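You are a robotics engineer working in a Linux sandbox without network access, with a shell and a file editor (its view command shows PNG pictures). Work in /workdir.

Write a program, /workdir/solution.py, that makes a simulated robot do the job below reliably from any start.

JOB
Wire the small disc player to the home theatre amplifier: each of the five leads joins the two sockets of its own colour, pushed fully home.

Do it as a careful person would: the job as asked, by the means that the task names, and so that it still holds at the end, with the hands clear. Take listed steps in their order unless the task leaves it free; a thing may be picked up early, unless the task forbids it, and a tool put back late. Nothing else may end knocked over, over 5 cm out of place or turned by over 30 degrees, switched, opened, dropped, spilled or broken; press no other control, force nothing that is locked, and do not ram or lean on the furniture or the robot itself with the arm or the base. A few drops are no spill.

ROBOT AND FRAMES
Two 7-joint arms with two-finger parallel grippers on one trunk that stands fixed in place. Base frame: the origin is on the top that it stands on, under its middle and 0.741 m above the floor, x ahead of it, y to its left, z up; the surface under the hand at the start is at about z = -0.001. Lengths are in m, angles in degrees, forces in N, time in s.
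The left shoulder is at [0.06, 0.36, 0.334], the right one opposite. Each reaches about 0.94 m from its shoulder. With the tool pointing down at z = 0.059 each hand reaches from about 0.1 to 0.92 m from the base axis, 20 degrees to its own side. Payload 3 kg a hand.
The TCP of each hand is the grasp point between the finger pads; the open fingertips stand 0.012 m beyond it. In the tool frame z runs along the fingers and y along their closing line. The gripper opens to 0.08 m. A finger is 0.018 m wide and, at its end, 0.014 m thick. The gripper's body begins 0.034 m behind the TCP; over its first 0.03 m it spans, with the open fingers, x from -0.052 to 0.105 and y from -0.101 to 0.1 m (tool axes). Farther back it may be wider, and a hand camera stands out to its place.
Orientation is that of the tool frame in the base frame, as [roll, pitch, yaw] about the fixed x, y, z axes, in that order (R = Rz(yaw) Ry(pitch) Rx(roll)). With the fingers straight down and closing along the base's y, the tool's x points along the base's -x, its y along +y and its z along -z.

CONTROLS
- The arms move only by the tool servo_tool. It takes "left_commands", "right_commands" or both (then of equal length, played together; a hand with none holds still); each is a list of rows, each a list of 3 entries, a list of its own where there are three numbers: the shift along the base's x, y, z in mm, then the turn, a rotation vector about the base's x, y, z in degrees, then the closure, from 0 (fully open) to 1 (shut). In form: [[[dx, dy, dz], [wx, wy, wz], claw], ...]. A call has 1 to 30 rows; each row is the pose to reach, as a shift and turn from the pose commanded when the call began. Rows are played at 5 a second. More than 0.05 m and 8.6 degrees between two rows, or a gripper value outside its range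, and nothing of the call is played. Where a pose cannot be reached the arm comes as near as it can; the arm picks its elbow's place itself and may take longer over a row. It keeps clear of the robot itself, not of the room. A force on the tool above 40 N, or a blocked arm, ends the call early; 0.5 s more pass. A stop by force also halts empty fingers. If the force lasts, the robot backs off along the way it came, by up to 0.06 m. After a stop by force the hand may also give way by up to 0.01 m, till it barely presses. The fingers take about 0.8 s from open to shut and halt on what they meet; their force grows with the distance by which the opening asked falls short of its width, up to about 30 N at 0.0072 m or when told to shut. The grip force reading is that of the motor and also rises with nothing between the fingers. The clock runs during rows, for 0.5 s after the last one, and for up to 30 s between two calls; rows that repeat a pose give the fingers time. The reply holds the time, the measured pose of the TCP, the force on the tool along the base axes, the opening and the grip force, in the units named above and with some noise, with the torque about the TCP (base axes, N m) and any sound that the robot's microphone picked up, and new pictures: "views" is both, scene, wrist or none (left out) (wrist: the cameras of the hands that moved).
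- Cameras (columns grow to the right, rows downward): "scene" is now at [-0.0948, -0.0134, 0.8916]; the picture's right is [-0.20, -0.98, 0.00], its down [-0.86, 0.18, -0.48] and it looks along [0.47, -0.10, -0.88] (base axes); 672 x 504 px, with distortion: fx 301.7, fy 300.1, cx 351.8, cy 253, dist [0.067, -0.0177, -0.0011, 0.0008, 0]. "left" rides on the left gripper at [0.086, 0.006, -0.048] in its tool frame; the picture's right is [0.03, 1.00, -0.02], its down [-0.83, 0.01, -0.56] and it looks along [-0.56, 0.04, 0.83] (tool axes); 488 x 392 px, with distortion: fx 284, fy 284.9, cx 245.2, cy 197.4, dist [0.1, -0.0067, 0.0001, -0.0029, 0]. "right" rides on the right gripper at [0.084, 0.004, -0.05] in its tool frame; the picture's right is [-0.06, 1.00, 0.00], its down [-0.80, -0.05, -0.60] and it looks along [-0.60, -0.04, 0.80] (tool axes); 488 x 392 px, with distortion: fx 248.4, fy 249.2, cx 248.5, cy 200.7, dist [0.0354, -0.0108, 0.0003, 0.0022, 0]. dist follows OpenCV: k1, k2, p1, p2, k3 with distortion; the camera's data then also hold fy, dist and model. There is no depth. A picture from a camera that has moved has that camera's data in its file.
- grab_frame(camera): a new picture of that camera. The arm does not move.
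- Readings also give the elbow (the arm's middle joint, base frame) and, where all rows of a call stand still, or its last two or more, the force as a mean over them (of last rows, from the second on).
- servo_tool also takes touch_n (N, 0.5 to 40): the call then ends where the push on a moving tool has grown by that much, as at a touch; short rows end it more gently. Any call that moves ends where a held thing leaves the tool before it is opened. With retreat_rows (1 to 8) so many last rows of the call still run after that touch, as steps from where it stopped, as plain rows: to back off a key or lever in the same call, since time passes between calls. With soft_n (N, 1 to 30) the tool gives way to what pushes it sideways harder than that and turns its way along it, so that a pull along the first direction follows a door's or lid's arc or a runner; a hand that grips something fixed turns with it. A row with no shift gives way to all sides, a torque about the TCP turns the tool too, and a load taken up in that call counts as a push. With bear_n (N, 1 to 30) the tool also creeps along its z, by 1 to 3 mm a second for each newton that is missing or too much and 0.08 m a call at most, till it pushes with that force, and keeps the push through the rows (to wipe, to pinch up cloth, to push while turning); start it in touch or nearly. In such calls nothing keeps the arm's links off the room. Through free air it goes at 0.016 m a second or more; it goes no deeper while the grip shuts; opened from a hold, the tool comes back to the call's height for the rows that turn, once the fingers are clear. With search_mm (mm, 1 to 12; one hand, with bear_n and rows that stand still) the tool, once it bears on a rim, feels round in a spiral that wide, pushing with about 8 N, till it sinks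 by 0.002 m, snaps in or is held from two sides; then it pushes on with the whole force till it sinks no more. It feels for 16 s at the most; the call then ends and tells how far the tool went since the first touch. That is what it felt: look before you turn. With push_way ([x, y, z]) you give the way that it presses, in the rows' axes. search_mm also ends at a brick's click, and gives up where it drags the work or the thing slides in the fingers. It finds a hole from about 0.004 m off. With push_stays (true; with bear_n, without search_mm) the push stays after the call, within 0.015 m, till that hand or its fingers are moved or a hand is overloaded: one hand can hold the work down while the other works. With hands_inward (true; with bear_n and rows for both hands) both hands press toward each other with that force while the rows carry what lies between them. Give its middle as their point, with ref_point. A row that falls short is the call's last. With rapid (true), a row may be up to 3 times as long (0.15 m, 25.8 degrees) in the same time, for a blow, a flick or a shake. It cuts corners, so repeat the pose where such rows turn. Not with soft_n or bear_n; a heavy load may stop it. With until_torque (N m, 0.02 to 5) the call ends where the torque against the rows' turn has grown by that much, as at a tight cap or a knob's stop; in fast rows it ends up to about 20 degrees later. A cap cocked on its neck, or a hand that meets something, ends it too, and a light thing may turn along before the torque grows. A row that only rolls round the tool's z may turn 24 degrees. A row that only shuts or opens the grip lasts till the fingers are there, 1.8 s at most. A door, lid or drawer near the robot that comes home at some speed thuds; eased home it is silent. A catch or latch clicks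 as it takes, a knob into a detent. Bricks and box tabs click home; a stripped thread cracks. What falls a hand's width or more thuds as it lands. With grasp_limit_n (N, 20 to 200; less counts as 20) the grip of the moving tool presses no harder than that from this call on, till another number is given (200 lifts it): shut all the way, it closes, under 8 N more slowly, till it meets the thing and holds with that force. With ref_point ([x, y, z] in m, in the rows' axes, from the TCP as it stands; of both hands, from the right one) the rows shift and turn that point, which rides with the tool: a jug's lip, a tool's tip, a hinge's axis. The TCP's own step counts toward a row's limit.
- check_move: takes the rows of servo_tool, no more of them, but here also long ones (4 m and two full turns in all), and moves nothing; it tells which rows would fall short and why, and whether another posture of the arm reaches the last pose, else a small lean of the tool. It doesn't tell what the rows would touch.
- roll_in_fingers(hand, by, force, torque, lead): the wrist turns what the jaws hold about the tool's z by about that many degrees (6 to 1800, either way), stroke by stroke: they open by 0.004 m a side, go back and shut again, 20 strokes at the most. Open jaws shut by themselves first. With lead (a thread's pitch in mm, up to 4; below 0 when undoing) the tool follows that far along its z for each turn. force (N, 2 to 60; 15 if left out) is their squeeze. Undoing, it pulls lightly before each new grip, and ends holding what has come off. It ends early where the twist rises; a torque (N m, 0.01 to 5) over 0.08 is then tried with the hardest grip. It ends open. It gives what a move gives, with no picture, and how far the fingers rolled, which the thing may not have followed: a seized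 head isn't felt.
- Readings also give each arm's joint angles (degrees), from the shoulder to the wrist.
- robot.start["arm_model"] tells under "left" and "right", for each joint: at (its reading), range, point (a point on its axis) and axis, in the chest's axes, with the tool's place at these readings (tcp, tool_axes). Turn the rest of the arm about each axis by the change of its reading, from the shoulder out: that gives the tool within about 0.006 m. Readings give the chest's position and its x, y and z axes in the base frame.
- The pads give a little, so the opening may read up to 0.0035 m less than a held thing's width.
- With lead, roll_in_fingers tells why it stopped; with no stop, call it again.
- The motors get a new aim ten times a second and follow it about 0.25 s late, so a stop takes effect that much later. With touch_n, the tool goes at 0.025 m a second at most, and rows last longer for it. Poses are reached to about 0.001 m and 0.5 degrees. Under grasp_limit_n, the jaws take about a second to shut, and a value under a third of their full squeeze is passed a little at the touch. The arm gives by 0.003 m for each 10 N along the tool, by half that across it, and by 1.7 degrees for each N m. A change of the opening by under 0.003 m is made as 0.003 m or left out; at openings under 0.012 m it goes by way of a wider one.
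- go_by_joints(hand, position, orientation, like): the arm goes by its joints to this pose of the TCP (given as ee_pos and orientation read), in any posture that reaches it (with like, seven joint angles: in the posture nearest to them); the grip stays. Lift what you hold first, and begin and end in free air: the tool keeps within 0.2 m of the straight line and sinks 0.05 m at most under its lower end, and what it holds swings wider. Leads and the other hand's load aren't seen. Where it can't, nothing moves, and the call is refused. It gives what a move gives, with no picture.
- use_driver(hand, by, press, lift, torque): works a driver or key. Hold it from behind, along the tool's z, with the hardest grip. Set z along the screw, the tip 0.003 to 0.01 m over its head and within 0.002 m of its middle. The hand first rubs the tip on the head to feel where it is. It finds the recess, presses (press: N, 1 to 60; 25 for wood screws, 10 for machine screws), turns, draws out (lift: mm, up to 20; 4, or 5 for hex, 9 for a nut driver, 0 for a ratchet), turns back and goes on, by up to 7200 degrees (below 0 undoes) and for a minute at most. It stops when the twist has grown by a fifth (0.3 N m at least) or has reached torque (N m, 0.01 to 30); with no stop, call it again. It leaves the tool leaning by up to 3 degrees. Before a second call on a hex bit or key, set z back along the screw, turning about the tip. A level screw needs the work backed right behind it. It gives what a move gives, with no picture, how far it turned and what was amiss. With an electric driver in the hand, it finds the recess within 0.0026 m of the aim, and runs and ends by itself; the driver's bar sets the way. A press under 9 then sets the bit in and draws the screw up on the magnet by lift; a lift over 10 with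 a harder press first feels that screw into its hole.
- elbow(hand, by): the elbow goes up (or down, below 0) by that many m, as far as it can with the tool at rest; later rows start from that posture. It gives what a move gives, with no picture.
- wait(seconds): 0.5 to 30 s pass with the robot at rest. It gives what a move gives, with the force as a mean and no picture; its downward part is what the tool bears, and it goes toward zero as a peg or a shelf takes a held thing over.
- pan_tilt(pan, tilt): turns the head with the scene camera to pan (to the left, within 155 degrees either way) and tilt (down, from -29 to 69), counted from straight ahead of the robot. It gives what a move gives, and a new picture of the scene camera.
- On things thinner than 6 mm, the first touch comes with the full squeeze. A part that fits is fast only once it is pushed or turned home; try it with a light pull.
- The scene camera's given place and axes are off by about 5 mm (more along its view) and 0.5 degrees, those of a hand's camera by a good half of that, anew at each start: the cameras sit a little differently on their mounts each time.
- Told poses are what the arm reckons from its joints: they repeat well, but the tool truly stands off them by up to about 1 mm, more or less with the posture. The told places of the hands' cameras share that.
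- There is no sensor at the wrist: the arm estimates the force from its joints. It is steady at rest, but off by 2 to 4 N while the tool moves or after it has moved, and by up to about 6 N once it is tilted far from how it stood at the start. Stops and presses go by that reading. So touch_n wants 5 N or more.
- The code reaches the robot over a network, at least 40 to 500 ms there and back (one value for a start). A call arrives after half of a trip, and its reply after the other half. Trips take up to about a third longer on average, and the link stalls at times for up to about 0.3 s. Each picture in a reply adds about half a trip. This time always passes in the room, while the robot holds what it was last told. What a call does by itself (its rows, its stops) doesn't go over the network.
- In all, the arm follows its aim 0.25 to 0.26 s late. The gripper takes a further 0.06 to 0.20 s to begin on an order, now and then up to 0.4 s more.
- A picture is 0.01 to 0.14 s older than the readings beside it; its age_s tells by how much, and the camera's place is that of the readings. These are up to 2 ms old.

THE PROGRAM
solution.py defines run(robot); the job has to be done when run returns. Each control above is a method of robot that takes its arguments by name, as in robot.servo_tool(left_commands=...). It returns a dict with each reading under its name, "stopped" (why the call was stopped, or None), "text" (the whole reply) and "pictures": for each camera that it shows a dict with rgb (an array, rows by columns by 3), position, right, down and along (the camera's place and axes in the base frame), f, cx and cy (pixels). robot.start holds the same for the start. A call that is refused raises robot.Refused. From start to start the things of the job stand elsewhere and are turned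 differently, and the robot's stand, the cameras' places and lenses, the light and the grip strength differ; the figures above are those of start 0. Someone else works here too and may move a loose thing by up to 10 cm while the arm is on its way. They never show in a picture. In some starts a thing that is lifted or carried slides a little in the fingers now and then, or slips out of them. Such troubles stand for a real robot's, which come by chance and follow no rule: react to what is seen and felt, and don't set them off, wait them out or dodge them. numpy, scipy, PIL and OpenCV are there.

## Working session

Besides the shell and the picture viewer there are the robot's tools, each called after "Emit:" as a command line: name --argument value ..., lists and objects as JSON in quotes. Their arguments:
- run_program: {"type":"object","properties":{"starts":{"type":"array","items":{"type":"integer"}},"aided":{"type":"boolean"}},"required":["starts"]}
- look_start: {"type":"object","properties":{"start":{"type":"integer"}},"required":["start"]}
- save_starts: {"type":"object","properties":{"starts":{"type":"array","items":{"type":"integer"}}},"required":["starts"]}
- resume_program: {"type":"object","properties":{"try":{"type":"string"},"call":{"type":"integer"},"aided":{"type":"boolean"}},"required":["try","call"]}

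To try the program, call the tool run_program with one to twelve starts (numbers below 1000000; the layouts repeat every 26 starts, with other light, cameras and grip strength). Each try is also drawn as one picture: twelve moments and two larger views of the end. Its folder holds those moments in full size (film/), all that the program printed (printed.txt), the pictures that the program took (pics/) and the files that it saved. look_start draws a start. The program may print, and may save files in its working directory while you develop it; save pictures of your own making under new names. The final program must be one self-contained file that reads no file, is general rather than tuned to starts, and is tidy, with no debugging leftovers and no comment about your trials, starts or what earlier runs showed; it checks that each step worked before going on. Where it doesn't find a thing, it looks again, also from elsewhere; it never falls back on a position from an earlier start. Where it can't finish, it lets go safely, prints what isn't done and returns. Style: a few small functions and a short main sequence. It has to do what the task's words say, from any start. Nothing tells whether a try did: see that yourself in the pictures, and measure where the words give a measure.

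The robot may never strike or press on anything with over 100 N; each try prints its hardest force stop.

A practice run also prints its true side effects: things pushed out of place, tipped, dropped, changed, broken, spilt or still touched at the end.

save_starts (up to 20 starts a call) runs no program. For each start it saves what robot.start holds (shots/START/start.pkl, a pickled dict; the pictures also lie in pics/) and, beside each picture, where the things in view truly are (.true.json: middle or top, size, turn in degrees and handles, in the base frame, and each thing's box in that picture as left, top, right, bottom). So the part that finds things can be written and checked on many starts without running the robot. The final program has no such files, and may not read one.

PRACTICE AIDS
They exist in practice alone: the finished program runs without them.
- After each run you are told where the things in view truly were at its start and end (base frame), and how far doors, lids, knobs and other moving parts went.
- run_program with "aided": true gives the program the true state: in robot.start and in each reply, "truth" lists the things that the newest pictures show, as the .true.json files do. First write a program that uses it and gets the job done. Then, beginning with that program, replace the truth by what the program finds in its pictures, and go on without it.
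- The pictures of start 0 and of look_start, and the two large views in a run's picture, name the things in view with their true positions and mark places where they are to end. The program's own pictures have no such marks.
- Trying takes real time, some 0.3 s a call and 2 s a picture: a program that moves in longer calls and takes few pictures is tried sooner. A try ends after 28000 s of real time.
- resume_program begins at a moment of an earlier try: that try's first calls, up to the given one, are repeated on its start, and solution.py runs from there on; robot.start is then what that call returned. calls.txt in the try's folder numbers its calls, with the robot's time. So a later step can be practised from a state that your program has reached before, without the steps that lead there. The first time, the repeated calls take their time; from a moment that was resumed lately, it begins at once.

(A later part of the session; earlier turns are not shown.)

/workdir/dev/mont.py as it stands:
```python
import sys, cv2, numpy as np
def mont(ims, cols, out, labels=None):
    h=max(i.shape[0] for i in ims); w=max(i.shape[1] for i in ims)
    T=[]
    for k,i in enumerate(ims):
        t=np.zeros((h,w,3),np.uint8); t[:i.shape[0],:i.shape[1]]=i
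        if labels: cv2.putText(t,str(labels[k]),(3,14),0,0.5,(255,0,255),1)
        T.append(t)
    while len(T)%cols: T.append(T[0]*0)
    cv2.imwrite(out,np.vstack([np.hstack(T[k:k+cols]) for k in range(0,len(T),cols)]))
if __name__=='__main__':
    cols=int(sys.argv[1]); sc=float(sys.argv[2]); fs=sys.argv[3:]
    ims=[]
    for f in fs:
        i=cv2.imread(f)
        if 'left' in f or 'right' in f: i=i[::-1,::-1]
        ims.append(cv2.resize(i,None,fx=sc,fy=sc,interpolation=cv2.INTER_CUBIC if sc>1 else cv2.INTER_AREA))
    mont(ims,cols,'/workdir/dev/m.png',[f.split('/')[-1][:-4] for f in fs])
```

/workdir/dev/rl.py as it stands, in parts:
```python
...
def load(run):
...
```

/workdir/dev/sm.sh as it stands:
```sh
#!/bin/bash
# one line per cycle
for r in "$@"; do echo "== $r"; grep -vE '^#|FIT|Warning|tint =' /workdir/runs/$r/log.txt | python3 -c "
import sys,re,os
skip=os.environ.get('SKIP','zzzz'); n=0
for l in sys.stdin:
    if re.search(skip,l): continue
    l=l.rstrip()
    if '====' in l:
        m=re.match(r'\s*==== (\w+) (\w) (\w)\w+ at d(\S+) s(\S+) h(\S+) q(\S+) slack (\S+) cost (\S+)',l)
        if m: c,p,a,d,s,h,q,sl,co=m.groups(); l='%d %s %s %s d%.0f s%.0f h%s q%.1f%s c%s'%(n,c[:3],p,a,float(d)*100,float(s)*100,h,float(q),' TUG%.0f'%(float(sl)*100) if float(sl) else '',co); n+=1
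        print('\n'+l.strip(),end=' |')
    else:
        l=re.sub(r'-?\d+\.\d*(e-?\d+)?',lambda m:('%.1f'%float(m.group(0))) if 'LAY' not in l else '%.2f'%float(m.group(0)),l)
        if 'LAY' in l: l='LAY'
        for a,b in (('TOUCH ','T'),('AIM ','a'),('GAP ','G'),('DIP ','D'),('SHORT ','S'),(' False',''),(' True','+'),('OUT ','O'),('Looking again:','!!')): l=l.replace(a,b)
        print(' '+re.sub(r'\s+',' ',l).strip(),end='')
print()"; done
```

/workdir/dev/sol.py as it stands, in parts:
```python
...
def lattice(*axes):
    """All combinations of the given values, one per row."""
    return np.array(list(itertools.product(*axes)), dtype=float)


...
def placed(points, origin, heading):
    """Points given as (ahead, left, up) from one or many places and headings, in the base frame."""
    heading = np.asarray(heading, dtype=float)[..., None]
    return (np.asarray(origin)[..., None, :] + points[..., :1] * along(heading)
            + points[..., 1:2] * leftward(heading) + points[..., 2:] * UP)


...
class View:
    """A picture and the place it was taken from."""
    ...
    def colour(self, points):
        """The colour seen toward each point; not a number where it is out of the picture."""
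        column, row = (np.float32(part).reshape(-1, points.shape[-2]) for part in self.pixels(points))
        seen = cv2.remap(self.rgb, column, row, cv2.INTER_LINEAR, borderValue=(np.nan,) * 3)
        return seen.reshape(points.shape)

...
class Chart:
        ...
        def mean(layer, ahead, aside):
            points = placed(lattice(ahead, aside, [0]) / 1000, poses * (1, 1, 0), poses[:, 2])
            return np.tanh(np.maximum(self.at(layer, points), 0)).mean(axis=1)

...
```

```bash
cd /workdir/dev && tail -3 ../runs/032_start104/log.txt | cut -c1-250; ./sm.sh 032_start104 | sed -E 's/ q[0-9.]+//g' | cut -c1-200; cat ../runs/032_start104/printed.txt | tail -3; grep -n grab_frame ../runs/032_start45/log.txt | tail -12; cat pv.py t10.py
```

```text
   AIM -0.31726529619585947
#1110 pick_up/reach servo r t2004.4 p[0.3466, -0.094, 0.0891] o[-179.9, 0.0, -154.1] F[0.1, -2.3, -0.2] g0.012  
#1111 pick_up/reach servo r t2007.8 p[0.3467, -0.0942, 0.0265] o[-179.9, 0.0, -154.1] F[0.2, -1.3, -1.7] g0.012  
== 032_start104

0 yel A l d9 s-0 h-5 c0.6 | O2.0 T0.4 G10.1 D0.5 S6.7 S6.7 S7.1 O-0.3
1 yel P l d7 s6 h-14 c0.5 | O1.7 T-0.1 G10.1 D0.5 S4.6 S4.6 S5.4 O0.5
2 red P l d6 s-6 h-15 c0.5HALF | O0.3 T0.0 G10.1 LAY
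3 red P r d17 s9 h63 c0.6 | O-1.3 T0.1 G10.3 D11.5 S1.9 S1.9 S2.5 O0.5
4 red A l d5 s-17 h-59 TUG12 c3.0 | a2.5 T0.1 G2.3 LAY
5 red A l d13 s-9 h-39 c0.6 | O2.8 T0.2 G10.1 D-1.0 S5.0 S5.0 S7.5 O-0.3
6 whi P r d14 s15 h25 TUG5 c2.7 | a-1.2 T-0.2 G2.9 LAY
7 whi P r d22 s26 h84 c0.6 | O2.3 T-0.1 G10.1 D3.0 S6.3 S6.3 S6.3 O1.5 BOOT p 5.9 O-0.0
8 whi A r d8 s7 h48 TUG4 c3.8 | a0.0 T3.9 G2.7 LAY
9 whi A l d15 s-12 h-55 c0.6 | O0.5 T0.1 G9.9 D6.0 S2.4 S2.4 S3.2 O-0.3
10 blu P l d11 s-24 h9 c0.7HALF | O-0.7 T-0.2 G10.1 LAY
11 blu A l d5 s-26 h-2 c0.8 | O-0.0 T-0.1 G10.1 D0.5 S9.0 S5.5 S6.8 O-0.3
12 blu P l d13 s-12 h39 c0.9 | O1.5 T0.1 G10.1 D0.5 S7.5 S7.5 S7.9 O-0.0
13 gre A r d9 s28 h45 TUG10 c3.0HALF | a-1.4 T0.2 G2.1 LAY
14 gre A l d10 s-6 h-0 TUG9 c3.6 | a-0.4 T0.1 G2.5 !! the fingers took another cable than the green one.
15 gre A l d10 s-6 h5 TUG11 c4.2 | a-2.7 T-0.1 G2.9 !! the fingers took another cable than the green one.
16 gre A l d11 s-7 h6 TUG13 c4.8 | a-1.7 T0.3 G2.7 LAY
17 gre A r d14 s10 h21 TUG11 c5.3 | a0.4 T0.0 G2.3 LAY
18 gre P r d18 s15 h39 c0.6 | O1.0 T0.1 G10.1 D1.5 S9.4 S6.0 S6.5 O-0.0
19 gre A l d16 s6 h-109 TUG15 c3.9 | a2.4 T0.0 G2.3 LAY
==== inspect | O-0.3 O-0.5 O0.3 O0.5 O-0.5 O0.5 ONone O-0.0 O0.5 O-0.3
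20 gre A l d8 s16 h-33 c5.7 | ONone T4.2 !! something lies beside the green lead.
21 gre A r d11 s29 h47 TUG28 c5.8 | a-6.8 T5.8 G0.0 !! the green lead is not alone in the fingers.
22 gre A l d8 s16 h-12 TUG4 c10.2 | a0.9 T3.1 G3.2 LAY
23 gre A l d7 s14 h-5 c5.6 | O-2.0 T0.0 G10.3 D11.5 S10.7 S7.9 S8.8 ONone !! the green plug is not in its socket.
24 gre A l d2 s-20 h-86 TUG22 c6.7 | a-5.1 T0.1 G0.0 !! the green lead is not alone in the fingers.
25 gre A r d3 s-21 h-94 TUG21 c7.3 | a-1.8 T0.1 G2.5 !! the fingers took another cable than the green one.
26 gre A r d5 s4 h76 TUG19 c7.7 | a0.6 T0.0 G1.7 !! the fingers took another cable than the green one.
27 gre A l d5 s4 h70 TUG24 c13.0 | a0.3 T-0.2 G2.3 LAY TAUT
28 gre A l d15 s-0 h-128 c5.6 | O-1.0 !! the left hand did not get where it was sent.
29 gre A r d12 s6 h-133 TUG20 c8.9 | !! the green cable is not where it was seen.
==== inspect | ONone ONone ONone ONone O-0.0 ONone !! the red plug is not in its socket.
30 red P r d0 s10 h21 TUG11 c3.9 | a-2.2 T9.6 !! something lies beside the red lead.
31 red P l d1 s10 h23 TUG24 c5.6 | a-3.3 T6.2 G0.0 !! the red lead is not alone in the fingers.
32 red P r d1 s10 h23 TUG11 c9.9 | a-0.8 T0.1 G2.5 LAY TAUT
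33 red P r d1 s10 h41 TUG13 c5.8 | a-0.3
706:#551 grab_frame left
709:#553 grab_frame right
718:#560 grab_frame right
731:#567 grab_frame left
741:#571 grab_frame left
744:#573 grab_frame right
753:#580 grab_frame right
766:#587 grab_frame left
776:#591 grab_frame left
779:#593 grab_frame right
788:#600 grab_frame right
801:#607 grab_frame left
import sys,rl,cv2,numpy as np
from mont import mont
# pv.py cols scale crop(x0,x1,y0,y1 or -) run:k,k,k ...
cols,sc,crop=int(sys.argv[1]),float(sys.argv[2]),sys.argv[3]
ims=[];lab=[]
for a in sys.argv[4:]:
    run,ks=a.split(':'); L=rl.load(run)
    for k in ks.split(','):
        for c,p in L[int(k)][2]['pictures'].items():
            i=p['rgb'][:,:,::-1] if c=='scene' else p['rgb'][::-1,::-1,::-1]
            if crop!='-': x0,x1,y0,y1=map(int,crop.split(',')); i=i[y0:y1,x0:x1]
            ims.append(cv2.resize(np.ascontiguousarray(i),None,fx=sc,fy=sc,interpolation=cv2.INTER_CUBIC if sc>1 else cv2.INTER_AREA)); lab.append(k)
mont(ims,cols,'m.png',lab)
# t10.py run k,k,..: redo the survey+plan offline for logged surveys, drawing cable points
import sys,rl,cv2,numpy as np,time
import sol; from sol import *
from mont import mont
sol.raise_hands=lambda b,*a:None
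ims=[];lab=[]
for arg in sys.argv[1:]:
  run,ks=arg.split(':'); L=rl.load(run); rob=rl.Fake(L); b=Bench(rob)
  notes=[(k,x[3]) for k,x in enumerate(L) if x[0]=='note']
  for k in map(int,ks.split(',')):
    N=next((x for j,x in notes if j>k),notes[-1][1]); b.panels=[Panel(**p) for p in N['panels']]; b.top=N['top']
    for a,kk in zip(b.arms,(k-2,k)):
        def look(a=a,kk=kk): rob.k=kk-2; return Arm.look(a)
        a.look=look
    V=[a.look() for a in b.arms]; m0=[p.middle for p in b.panels]
    if run=='017_start1' and k>800: b.panels[0].filled.add('green'); b.panels[1].filled.add('yellow')
    t=time.time(); survey(b); t1=time.time(); b.tried={c:[] for c in COLOURS}; st=next_step(b); st[2].arm.position=st[2].spot; t2=time.time()
    cell=0.0014; c=b.point(0,0,AXIS_HEIGHT); A=np.arange(0.02,-0.34,-cell); B=np.arange(0.37,-0.37,-cell)
    g=placed(lattice(A,B,[0]),c,b.heading).reshape(len(A),len(B),3)
    i=[np.nan_to_num(v.colour(g)) for v in V]; i[0][:,len(B)//2:]=i[1][:,len(B)//2:]; im=np.ascontiguousarray((i[0]*0.7).astype(np.uint8)[:,:,::-1])
    px=lambda P:np.round(np.stack([(0.37-(P-c)@leftward(b.heading))/cell,(0.02-(P-c)@along(b.heading))/cell],-1)).astype(np.int32)
    for col,bgr in zip(COLOURS,((0,0,255),(0,255,0),(255,120,0),(0,255,255),(255,255,255))):
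      for x,y in px(b.cables[col]):
        if 0<=y<im.shape[0] and 0<=x<im.shape[1]: im[y:y+2,x:x+2]=bgr
    for p in b.plugs:
        cv2.polylines(im,[px(p.cable)],False,(0,0,0),1)
        cv2.putText(im,"PA"[destination(b,p) is b.panels[1]],tuple(map(int,px(p.middle+0.03*along(p.heading)))),0,0.4,(255,255,255)); gr=min(possible_grips(b,p,destination(b,p)),key=lambda g:g.cost,default=None)
        if gr is None: continue
        w=gr.opening/2+0.012
        cv2.polylines(im,[px(placed(np.array([[-.008,-w,0],[.01,-w,0],[.01,w,0],[-.008,w,0]]),gr.spot,gr.heading))],True,(255,255,0) if gr.cost<5.5 else (255,0,255),1+(p is st[0]))
        gr=st[2]
        if (gr.slack or gr.halfway) and p is st[0]:
            s,h=free_place(b,p,st[1],gr); cv2.arrowedLine(im,tuple(map(int,px(s))),tuple(map(int,px(s+min(gr.slack,.13)*along(h)))),(0,128,255),2)
    ims.append(im); lab.append(f'{run[9:]}:{k}'); print(lab[-1],st[0].colour,round(st[2].cost,1),st[2].halfway,end=' | ')
mont(ims,3,'m.png',lab)
```

```bash
cd /workdir/dev && grep -n -B1 -A3 '==== inspect' ../runs/032_start45/log.txt | head -8 | cut -c1-200; python3 pv.py 2 1.3 - 032_start45:551,553
```

```text
675-   FIT [ 0.433  -0.1467  0.0377] -5.06 0.03696 [1.02 1.35 1.33 0.88 0.98] 0.012 True
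676:  ==== inspect
677-#534 inspect/inspect/raise_hands/swing go_by l t766.1 p[0.3479, 0.1741, 0.2564] o[-179.8, -24.9, 176.3] F[0.4, -1.7, -0.9] g0.0799  
678-#535 inspect/inspect/raise_hands/swing go_by r t766.9 p[0.3284, -0.1454, 0.2567] o[179.7, -24.9, 176.8] F[-1.0, -0.1, -0.6] g0.0799  
679-#536 inspect/inspect/take_arm/park/swing go_by l t769.7 p[0.5548, 0.1704, 0.5837] o[-179.7, 74.9, 159.3] F[-0.3, 0.9, -2.6] g0.0799  
--
710-   FIT [ 0.4323 -0.1466  0.0387] -5.20 0.03696 [1.05 1.36 1.34 0.88 1.  ] 0.012 True
711:  ==== inspect
```

View /workdir/dev/m.png

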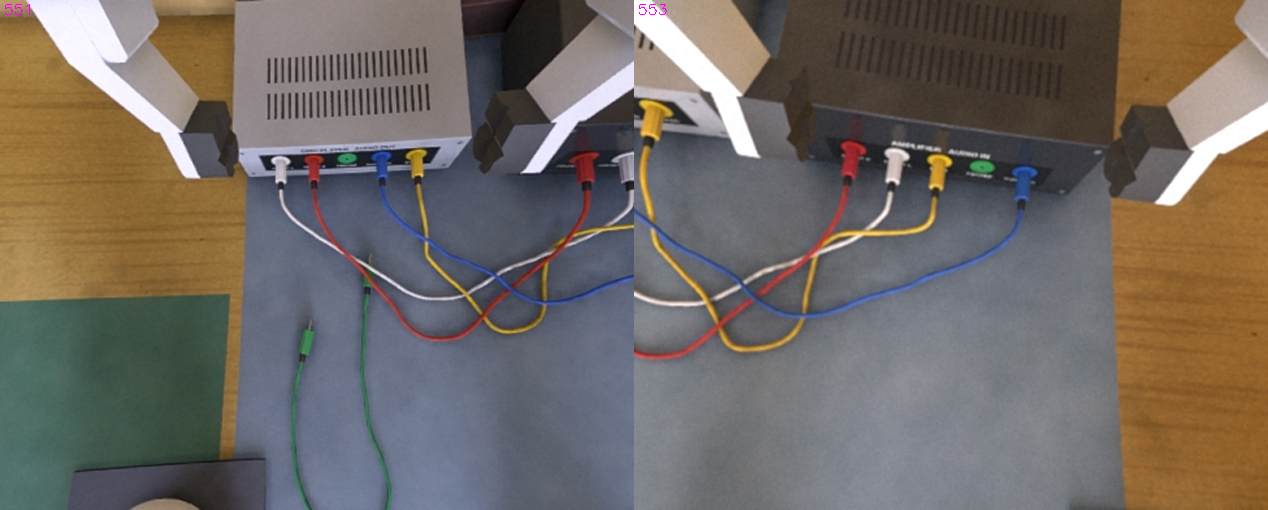

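```bash
cd /workdir/dev && cat pl.py rl.py; python3 pl.py 1.5 032_start60@12,13,14,15,17,24
```

```text
# pl.py run [slice] [mm/px]: surveys with the plan that followed
import sys,rl,cv2,numpy as np
from sol import *
from mont import mont
ims=[];lab=[]
cell=float(sys.argv[1])/1000
for arg in sys.argv[2:]:
    run,_,sl=arg.partition('@')
    L=rl.load(run); rob=rl.Fake(L); arms={h:Arm(rob,h) for h in('left','right')}; V=[];I=[];LB=[]
    notes=[(k,x[3]) for k,x in enumerate(L) if x[0]=='note']
    for k,(n,kw,r,st) in enumerate(L):
        if isinstance(r,str): continue
        if 'left_ee_pos' in r: last=r
        if n=='grab_frame' and 'survey' in st:
            h=kw['camera']; a=arms[h]; a.read(last); V.append(View(r['pictures'][h],a.rotation.apply(a.camera_offset)))
            if len(V)<2: continue
            if I and k-kprev<8: kprev=k; V=[]; continue
            kprev=k; N=next((x for j,x in notes if k<j<k+15),None); M=N or notes[-1][1]
            hd=np.mean([p['heading'] for p in M['panels']]); c=np.mean([p['middle'] for p in M['panels']],0); c[2]=M['top']+AXIS_HEIGHT
            A=np.arange(0.04,-0.32,-cell); B=np.arange(0.37,-0.37,-cell)
            g=placed(lattice(A,B,[0]),c,hd).reshape(len(A),len(B),3)
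            i=[np.nan_to_num(v.colour(g)) for v in V]; i[0][:,len(B)//2:]=i[1][:,len(B)//2:]; im=np.ascontiguousarray(i[0].astype(np.uint8)[:,:,::-1]); V=[]
            px=lambda P:np.round(np.stack([(0.37-(P-c)@leftward(hd))/cell,(0.04-(P-c)@along(hd))/cell],-1)).astype(np.int32)
            if N:
                gr=N['grip']; w=gr['opening']/2+0.012
                cv2.polylines(im,[px(placed(np.array([[-.008,-w,0],[.01,-w,0],[.01,w,0],[-.008,w,0]]),gr['spot'],gr['heading']))],True,(255,255,0),1)
                for p in N['plugs']: cv2.circle(im,tuple(map(int,px(p['middle']+0.026*along(p['heading'])))),2,(255,0,255),-1)
            I.append(im); LB.append(f'{run[9:]}:{k}')
    if sl:
        idx=list(range(len(I)))[slice(*[int(x) if x else None for x in sl.split(':')])] if ':' in sl else [int(x) for x in sl.split(',')]
        I=[I[j] for j in idx]; LB=[LB[j] for j in idx]
    ims+=I; lab+=LB
mont(ims,max(1,min(len(ims),1600//ims[0].shape[1])),'m.png',lab)
import pickle,glob,zlib,cv2,numpy as np
def load(run):
    run=run if '/' in run else '/workdir/runs/'+run
    L=pickle.load(open(run+'/log.pkl','rb')); M={}
    for f in glob.glob(run+'/pics/*.png'):
        i=np.ascontiguousarray(cv2.imread(f)[:,:,::-1]); M[zlib.crc32(i.tobytes())]=(i,f)
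    for n,kw,r,st in L:
        if isinstance(r,dict):
            for c,p in r['pictures'].items(): p['rgb'],p['file']=M[p['crc']]
    return L
class Fake:
    """replays a logged try"""
    class Refused(Exception): pass
    def __init__(s,L): s.L=L; s.start=L[0][2]; s.k=0
    def __getattr__(s,name):
        def g(**kw):
            s.k+=1
            if s.k>=len(s.L) or s.L[s.k][0]!=name: raise SystemExit(f'replay diverged at {s.k} {name}')
            r=s.L[s.k][2]
            if isinstance(r,str): raise s.Refused(r)
            return r
        return g
```

View /workdir/dev/m.png

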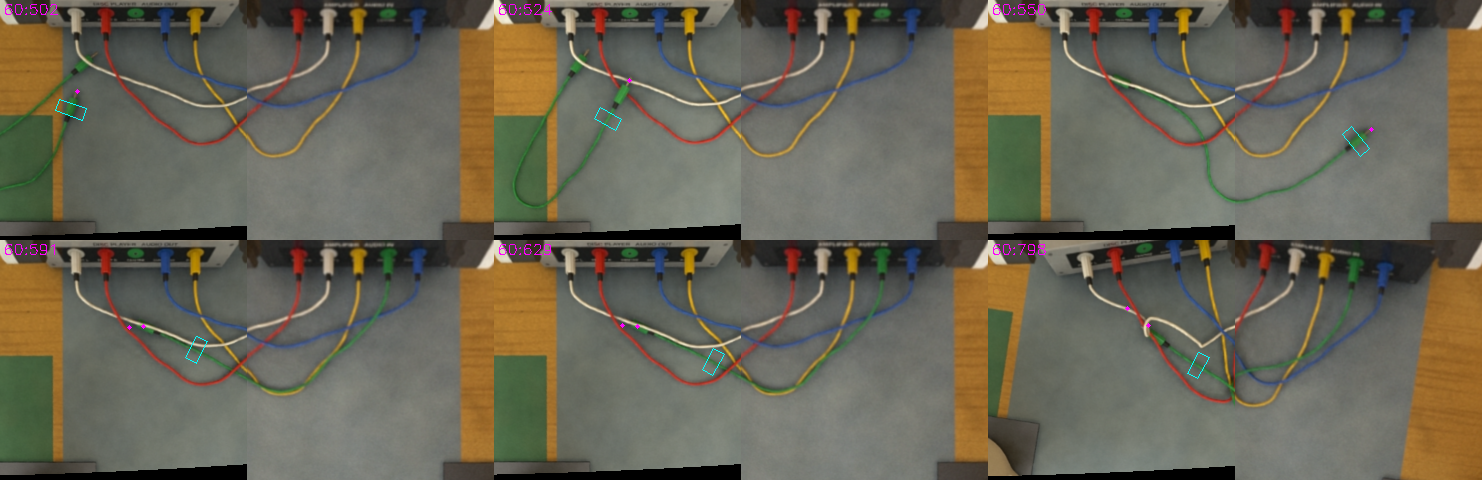

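```bash
cd /workdir/dev && python3 pl.py 1.5 032_start41@0,2,3,4,7,13,14,15,16,18,20,28
```

```text
(no output)
```

View /workdir/dev/m.png

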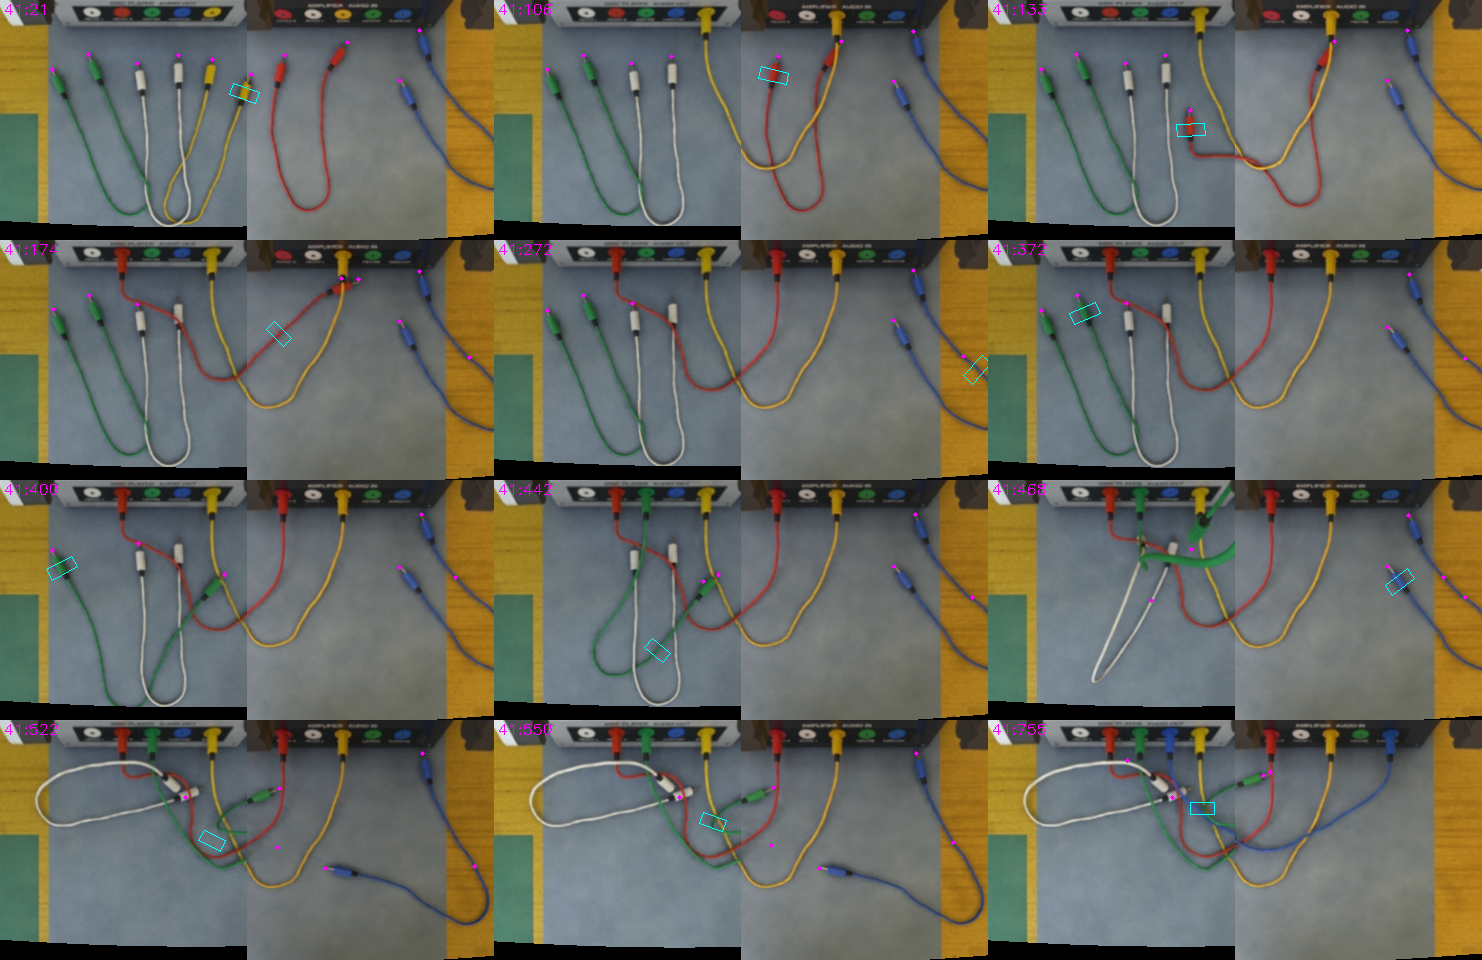

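```bash
cd /workdir/dev && grep -E '^#4(4[3-9]|5|6)[0-9]? ' ../runs/032_start41/log.txt | grep -vE '^#4[0-9] ' | cut -c1-170; python3 pv.py 3 1 - 032_start41:$(grep -E '^#4[4-6][0-9] grab' ../runs/032_start41/log.txt | cut -c2-4 | tail -4 | head -3| paste -sd,)
```

```text
#444 pick_up/take_arm/park/swing go_by r t670.0 p[0.59, -0.3638, 0.5842] o[-179.4, 74.9, 179.9] F[2.9, 0.6, 1.2] g0.0799  
#445 pick_up servo l t671.4 p[0.3662, -0.0383, 0.2534] o[-180.0, -25.0, -166.7] F[1.0, -1.3, 2.4] g0.0119  
#446 pick_up/swing go_by l t673.5 p[0.2699, -0.0946, 0.1183] o[179.8, -0.2, 152.3] F[1.7, -0.6, 2.0] g0.0119  
#447 pick_up/look servo l t674.3 p[0.27, -0.0945, 0.1185] o[179.8, -0.2, 152.4] F[1.7, -0.8, 2.1] g0.0119  
#448 grab_frame left
#449 pick_up/reach servo l t675.4 p[0.2701, -0.0946, 0.0835] o[-179.6, 0.3, 152.4] F[1.1, -1.1, 3.6] g0.0119  
#450 pick_up/reach servo l t678.5 p[0.2698, -0.0953, 0.0202] o[179.9, -0.3, 152.0] F[0.2, 0.5, 1.4] g0.0119  
#451 pick_up/press servo l t682.6 p[0.2697, -0.0961, 0.0053] o[179.9, -0.3, 152.0] F[0.8, -0.8, 3.0] g0.0119  stopped in row 18 (left hand): the force on the tool changed
#452 pick_up servo l t683.8 p[0.2698, -0.096, 0.0053] o[179.9, -0.3, 152.0] F[1.1, -0.8, 2.8] g0.0025  
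#453 pick_up/reach servo l t685.2 p[0.2703, -0.0945, 0.0336] o[-180.0, 0.3, 152.0] F[0.4, -0.6, -0.2] g0.0025  
#454 pick_up/held_colour/look servo l t686.0 p[0.2703, -0.0945, 0.0336] o[-180.0, 0.3, 152.0] F[0.3, -0.6, -0.2] g0.0025  
#455 grab_frame left
#456 lay_down/<genexpr> servo l t690.8 p[0.2698, -0.0945, 0.1076] o[180.0, 0.0, 152.3] F[-0.9, -0.5, 0.0] g0.0025  
#457 lay_down/<genexpr> servo l t696.7 p[0.2693, 0.0174, 0.1812] o[179.6, 0.0, -147.0] F[0.5, -1.7, -0.1] g0.0025  
#458 lay_down/<genexpr> servo l t704.4 p[0.2083, -0.0235, 0.0179] o[-179.6, -0.2, -147.2] F[0.5, 0.1, 3.7] g0.0025  
#459 lay_down/press servo l t707.5 p[0.209, -0.0241, 0.0088] o[-179.6, -0.2, -147.1] F[-0.4, -0.2, 2.1] g0.0025  stopped in row 12 (left hand): the force on the tool chan
#460 lay_down servo l t709.1 p[0.2089, -0.024, 0.0089] o[-179.6, -0.2, -147.1] F[-0.7, -0.2, 1.6] g0.0446  
#461 let_go servo l t710.8 p[0.1985, -0.0293, 0.119] o[-179.6, -0.2, -147.1] F[1.7, -1.0, -0.9] g0.0446  
#462 let_go servo l t712.2 p[0.199, -0.0298, 0.1188] o[-179.6, -0.2, -147.1] F[0.9, -1.0, -0.5] g0.0796  
#463 survey/raise_hands/swing go_by l t714.6 p[0.3653, -0.0377, 0.2531] o[179.9, -24.9, -166.8] F[-2.3, -1.8, -0.8] g0.0796  
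#464 survey/raise_hands/swing go_by r t717.4 p[0.4375, -0.3495, 0.2533] o[179.9, -24.9, -167.2] F[-1.2, -1.6, -2.0] g0.0799  
#465 survey/look servo l t718.2 p[0.3652, -0.0378, 0.2529] o[179.8, -24.9, -166.8] F[-2.2, -1.8, -0.7] g0.0796  
#466 grab_frame left
#467 survey/look servo r t719.4 p[0.4377, -0.3497, 0.2534] o[179.9, -24.9, -167.2] F[-1.2, -1.5, -2.0] g0.0799  
#468 grab_frame right
```

View /workdir/dev/m.png

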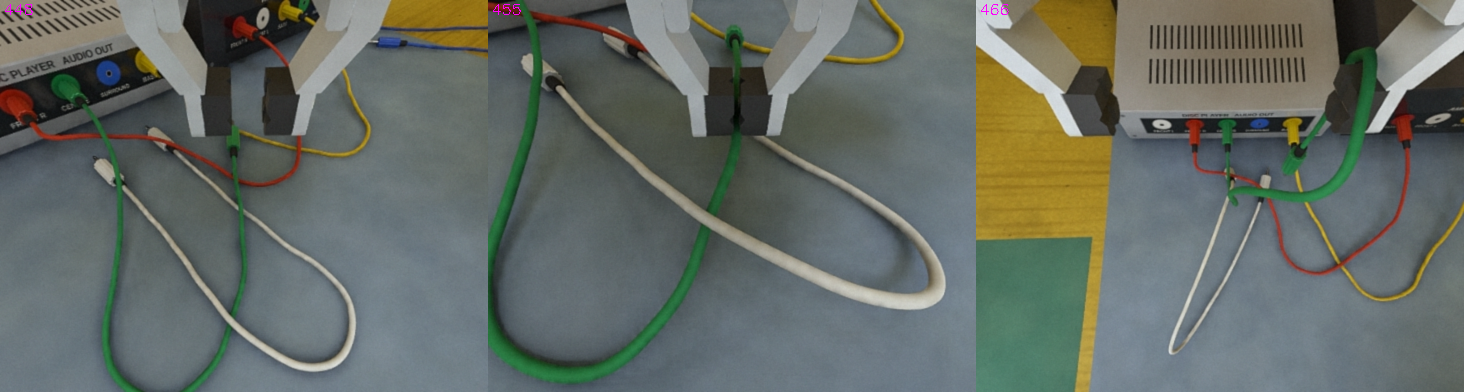

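```bash
cd /workdir/dev && ls ../runs/032_start104/pics | head -4; ls ../runs/032_start104/pics | wc -l; grep -c grab_frame ../runs/032_start104/log.txt; cat ../runs/032_start104/pics/$(ls ../runs/032_start104/pics | grep json | tail -1)
```

```text
000_left.json
000_left.png
000_right.json
000_right.png
376
185
{"position": [0.4124, 0.0341, 0.1504], "right": [0.7481, -0.6625, -0.0396], "down": [-0.3833, -0.48, 0.7892], "along": [-0.5418, -0.5752, -0.613], "f": 272.0, "cx": 252.2, "cy": 201.2, "fy": 272.4, "dist": [0.0708, -0.0214, -0.0015, -0.0003, 0], "model": "radial", "age_s": 0.05}
```

```bash
cd /workdir/dev && cat > pr.py <<'E'
# pr.py run cycle,cycle..: surveys from the saved pictures alone
import sys,glob,json,cv2,re,numpy as np
from sol import *
from mont import mont
run='/workdir/runs/'+sys.argv[1]; F=[f for f in sorted(glob.glob(run+'/pics/*.png')) if '/000_' not in f]
n=0; cyc=[]; fits=[]; sv=[]; prev=''
for l in open(run+'/log.txt'):
    if 'grab_frame' in l:
        if 'survey' in prev: sv.append(n)
        n+=1
    if 'FIT' in l and sv and len(fits)<2 and 'True' in l: fits.append([float(x) for x in re.findall(r'-?\d+\.\d*',l)[:4]])
    if '====' in l:
        if 'inspect' not in l: cyc.append((sv[:2],fits))
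        sv=[];fits=[]
    prev=l
ims=[];lab=[];cell=0.0015
for k in map(int,sys.argv[2].split(',')):
    sv,fits=cyc[k]; V=[View({**json.load(open(F[i][:-3]+'json')),'rgb':cv2.imread(F[i])[:,:,::-1]}) for i in sv]
    m=np.mean(fits,0); c=m[:3]-(0,0,0.035); hd=m[3]
    A=np.arange(0.04,-0.32,-cell); B=np.arange(0.37,-0.37,-cell); g=placed(lattice(A,B,[0]),c,hd).reshape(len(A),len(B),3)
    i=[np.nan_to_num(v.colour(g)) for v in V]; i[0][:,len(B)//2:]=i[1][:,len(B)//2:]; ims.append(np.ascontiguousarray(i[0].astype(np.uint8)[:,:,::-1])); lab.append(str(k))
mont(ims,3,'m.png',lab)
E
python3 pr.py 032_start104 0,6,13,14,17,18,19,20,23,24,27,30
```

```text
(no output)
```

View /workdir/dev/m.png

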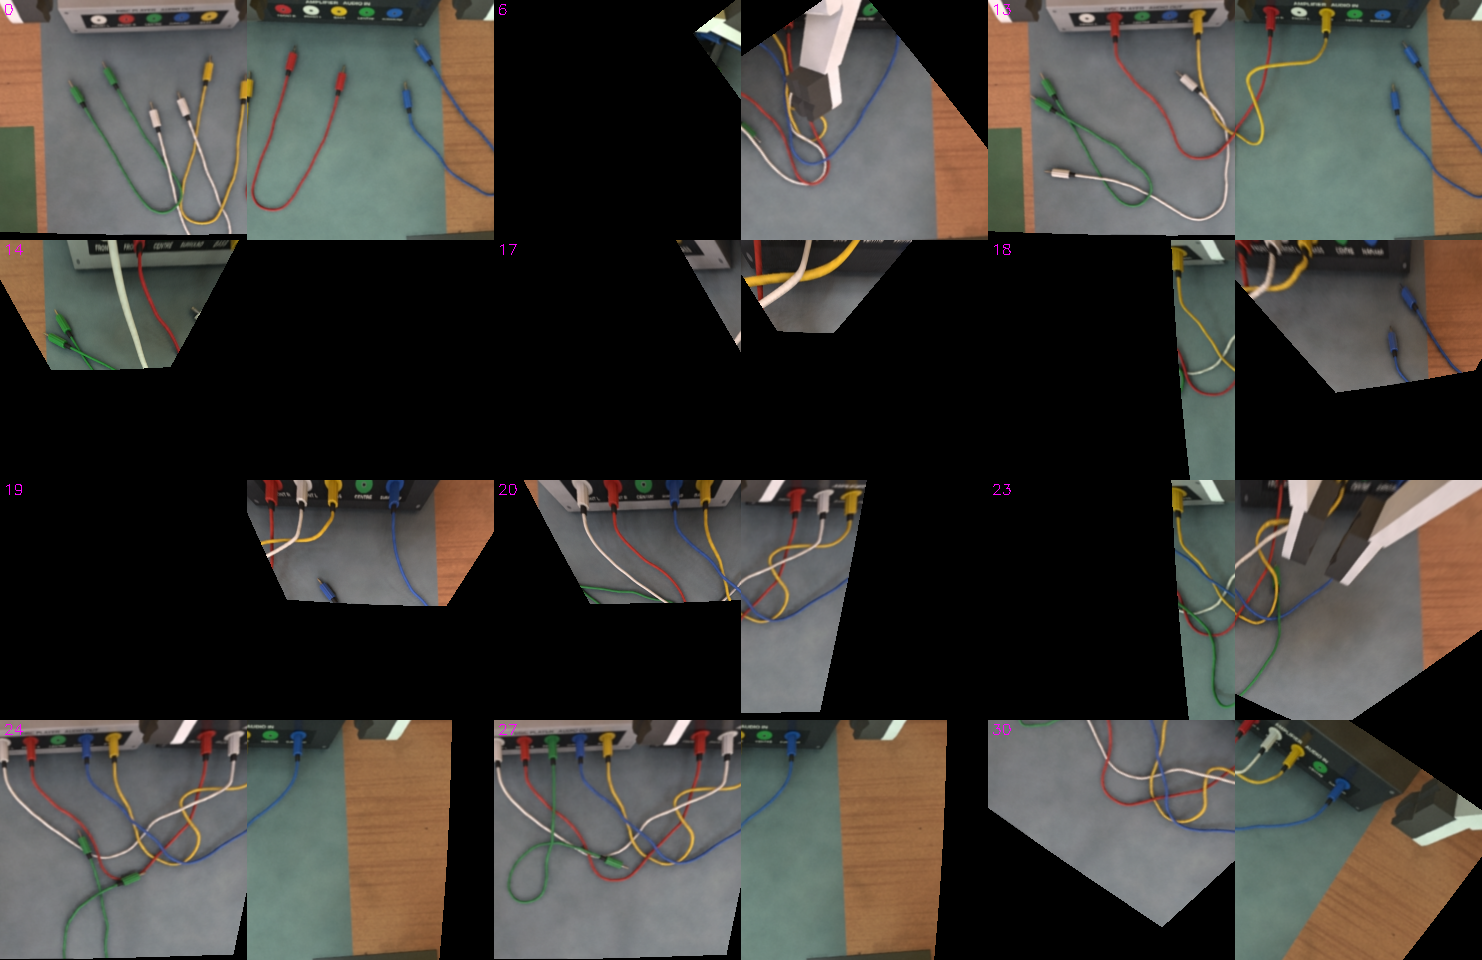

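```bash
cd /workdir/dev && sed -i "s|sorted(glob.glob(run+'/pics/\*.png'))|sorted(glob.glob(run+'/pics/*.png'),key=lambda f:int(f.split('/')[-1].split('_')[0]))|" pr.py && python3 pr.py 032_start104 6,13,14,17,18,19,20,23,24,27,28,30
```

```text
(no output)
```

View /workdir/dev/m.png

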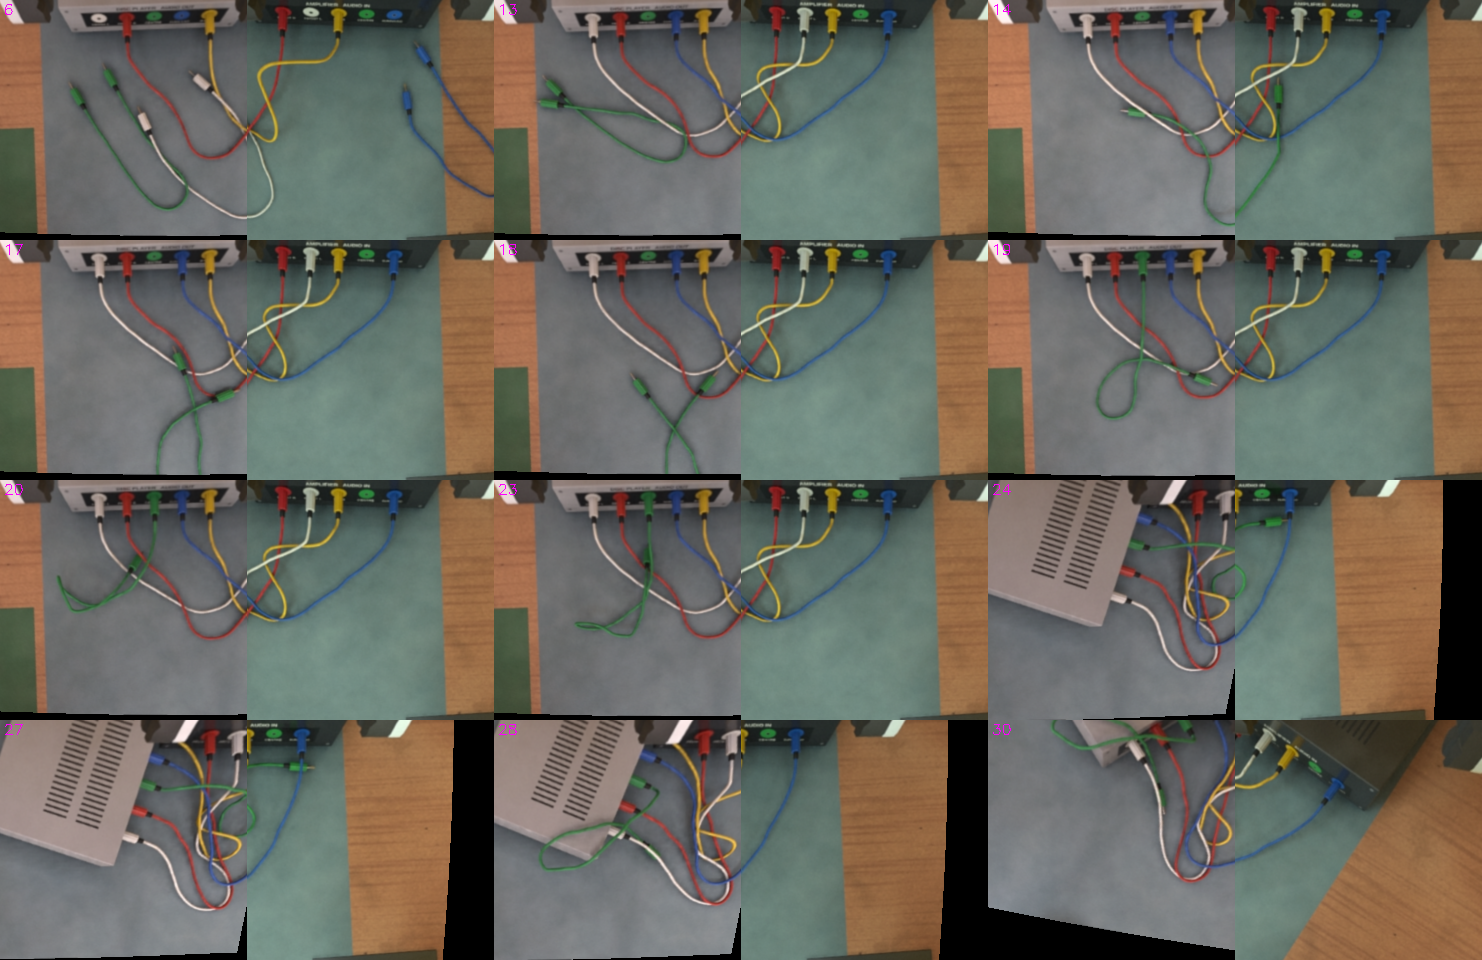

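```bash
cd /workdir/dev && cat > ph.py <<'E'
# ph.py run:cycle,..: the pictures of the held-colour check
import sys,glob,cv2,numpy as np
from mont import mont
ims=[];lab=[]
for a in sys.argv[1:]:
    r,cs=a.split(':'); run='/workdir/runs/'+r; cs=[int(c) for c in cs.split(',')]
    F=[f for f in sorted(glob.glob(run+'/pics/*.png'),key=lambda f:int(f.split('/')[-1].split('_')[0])) if '/000_' not in f]
    n=0;c=-1;prev=''
    for l in open(run+'/log.txt'):
        if 'grab_frame' in l:
            if 'held_colour' in prev and c in cs: ims.append(np.ascontiguousarray(cv2.imread(F[n])[::-1,::-1][:260,120:380])); lab.append(f'{r[9:]}:{c}')
            n+=1
        if '====' in l and 'inspect' not in l: c+=1
        prev=l
mont(ims,6,'m.png',lab)
E
python3 ph.py 032_start60:17,18,21,22,23,24 032_start104:14,15,16 032_start41:28,30,31
```

```text
(no output)
```

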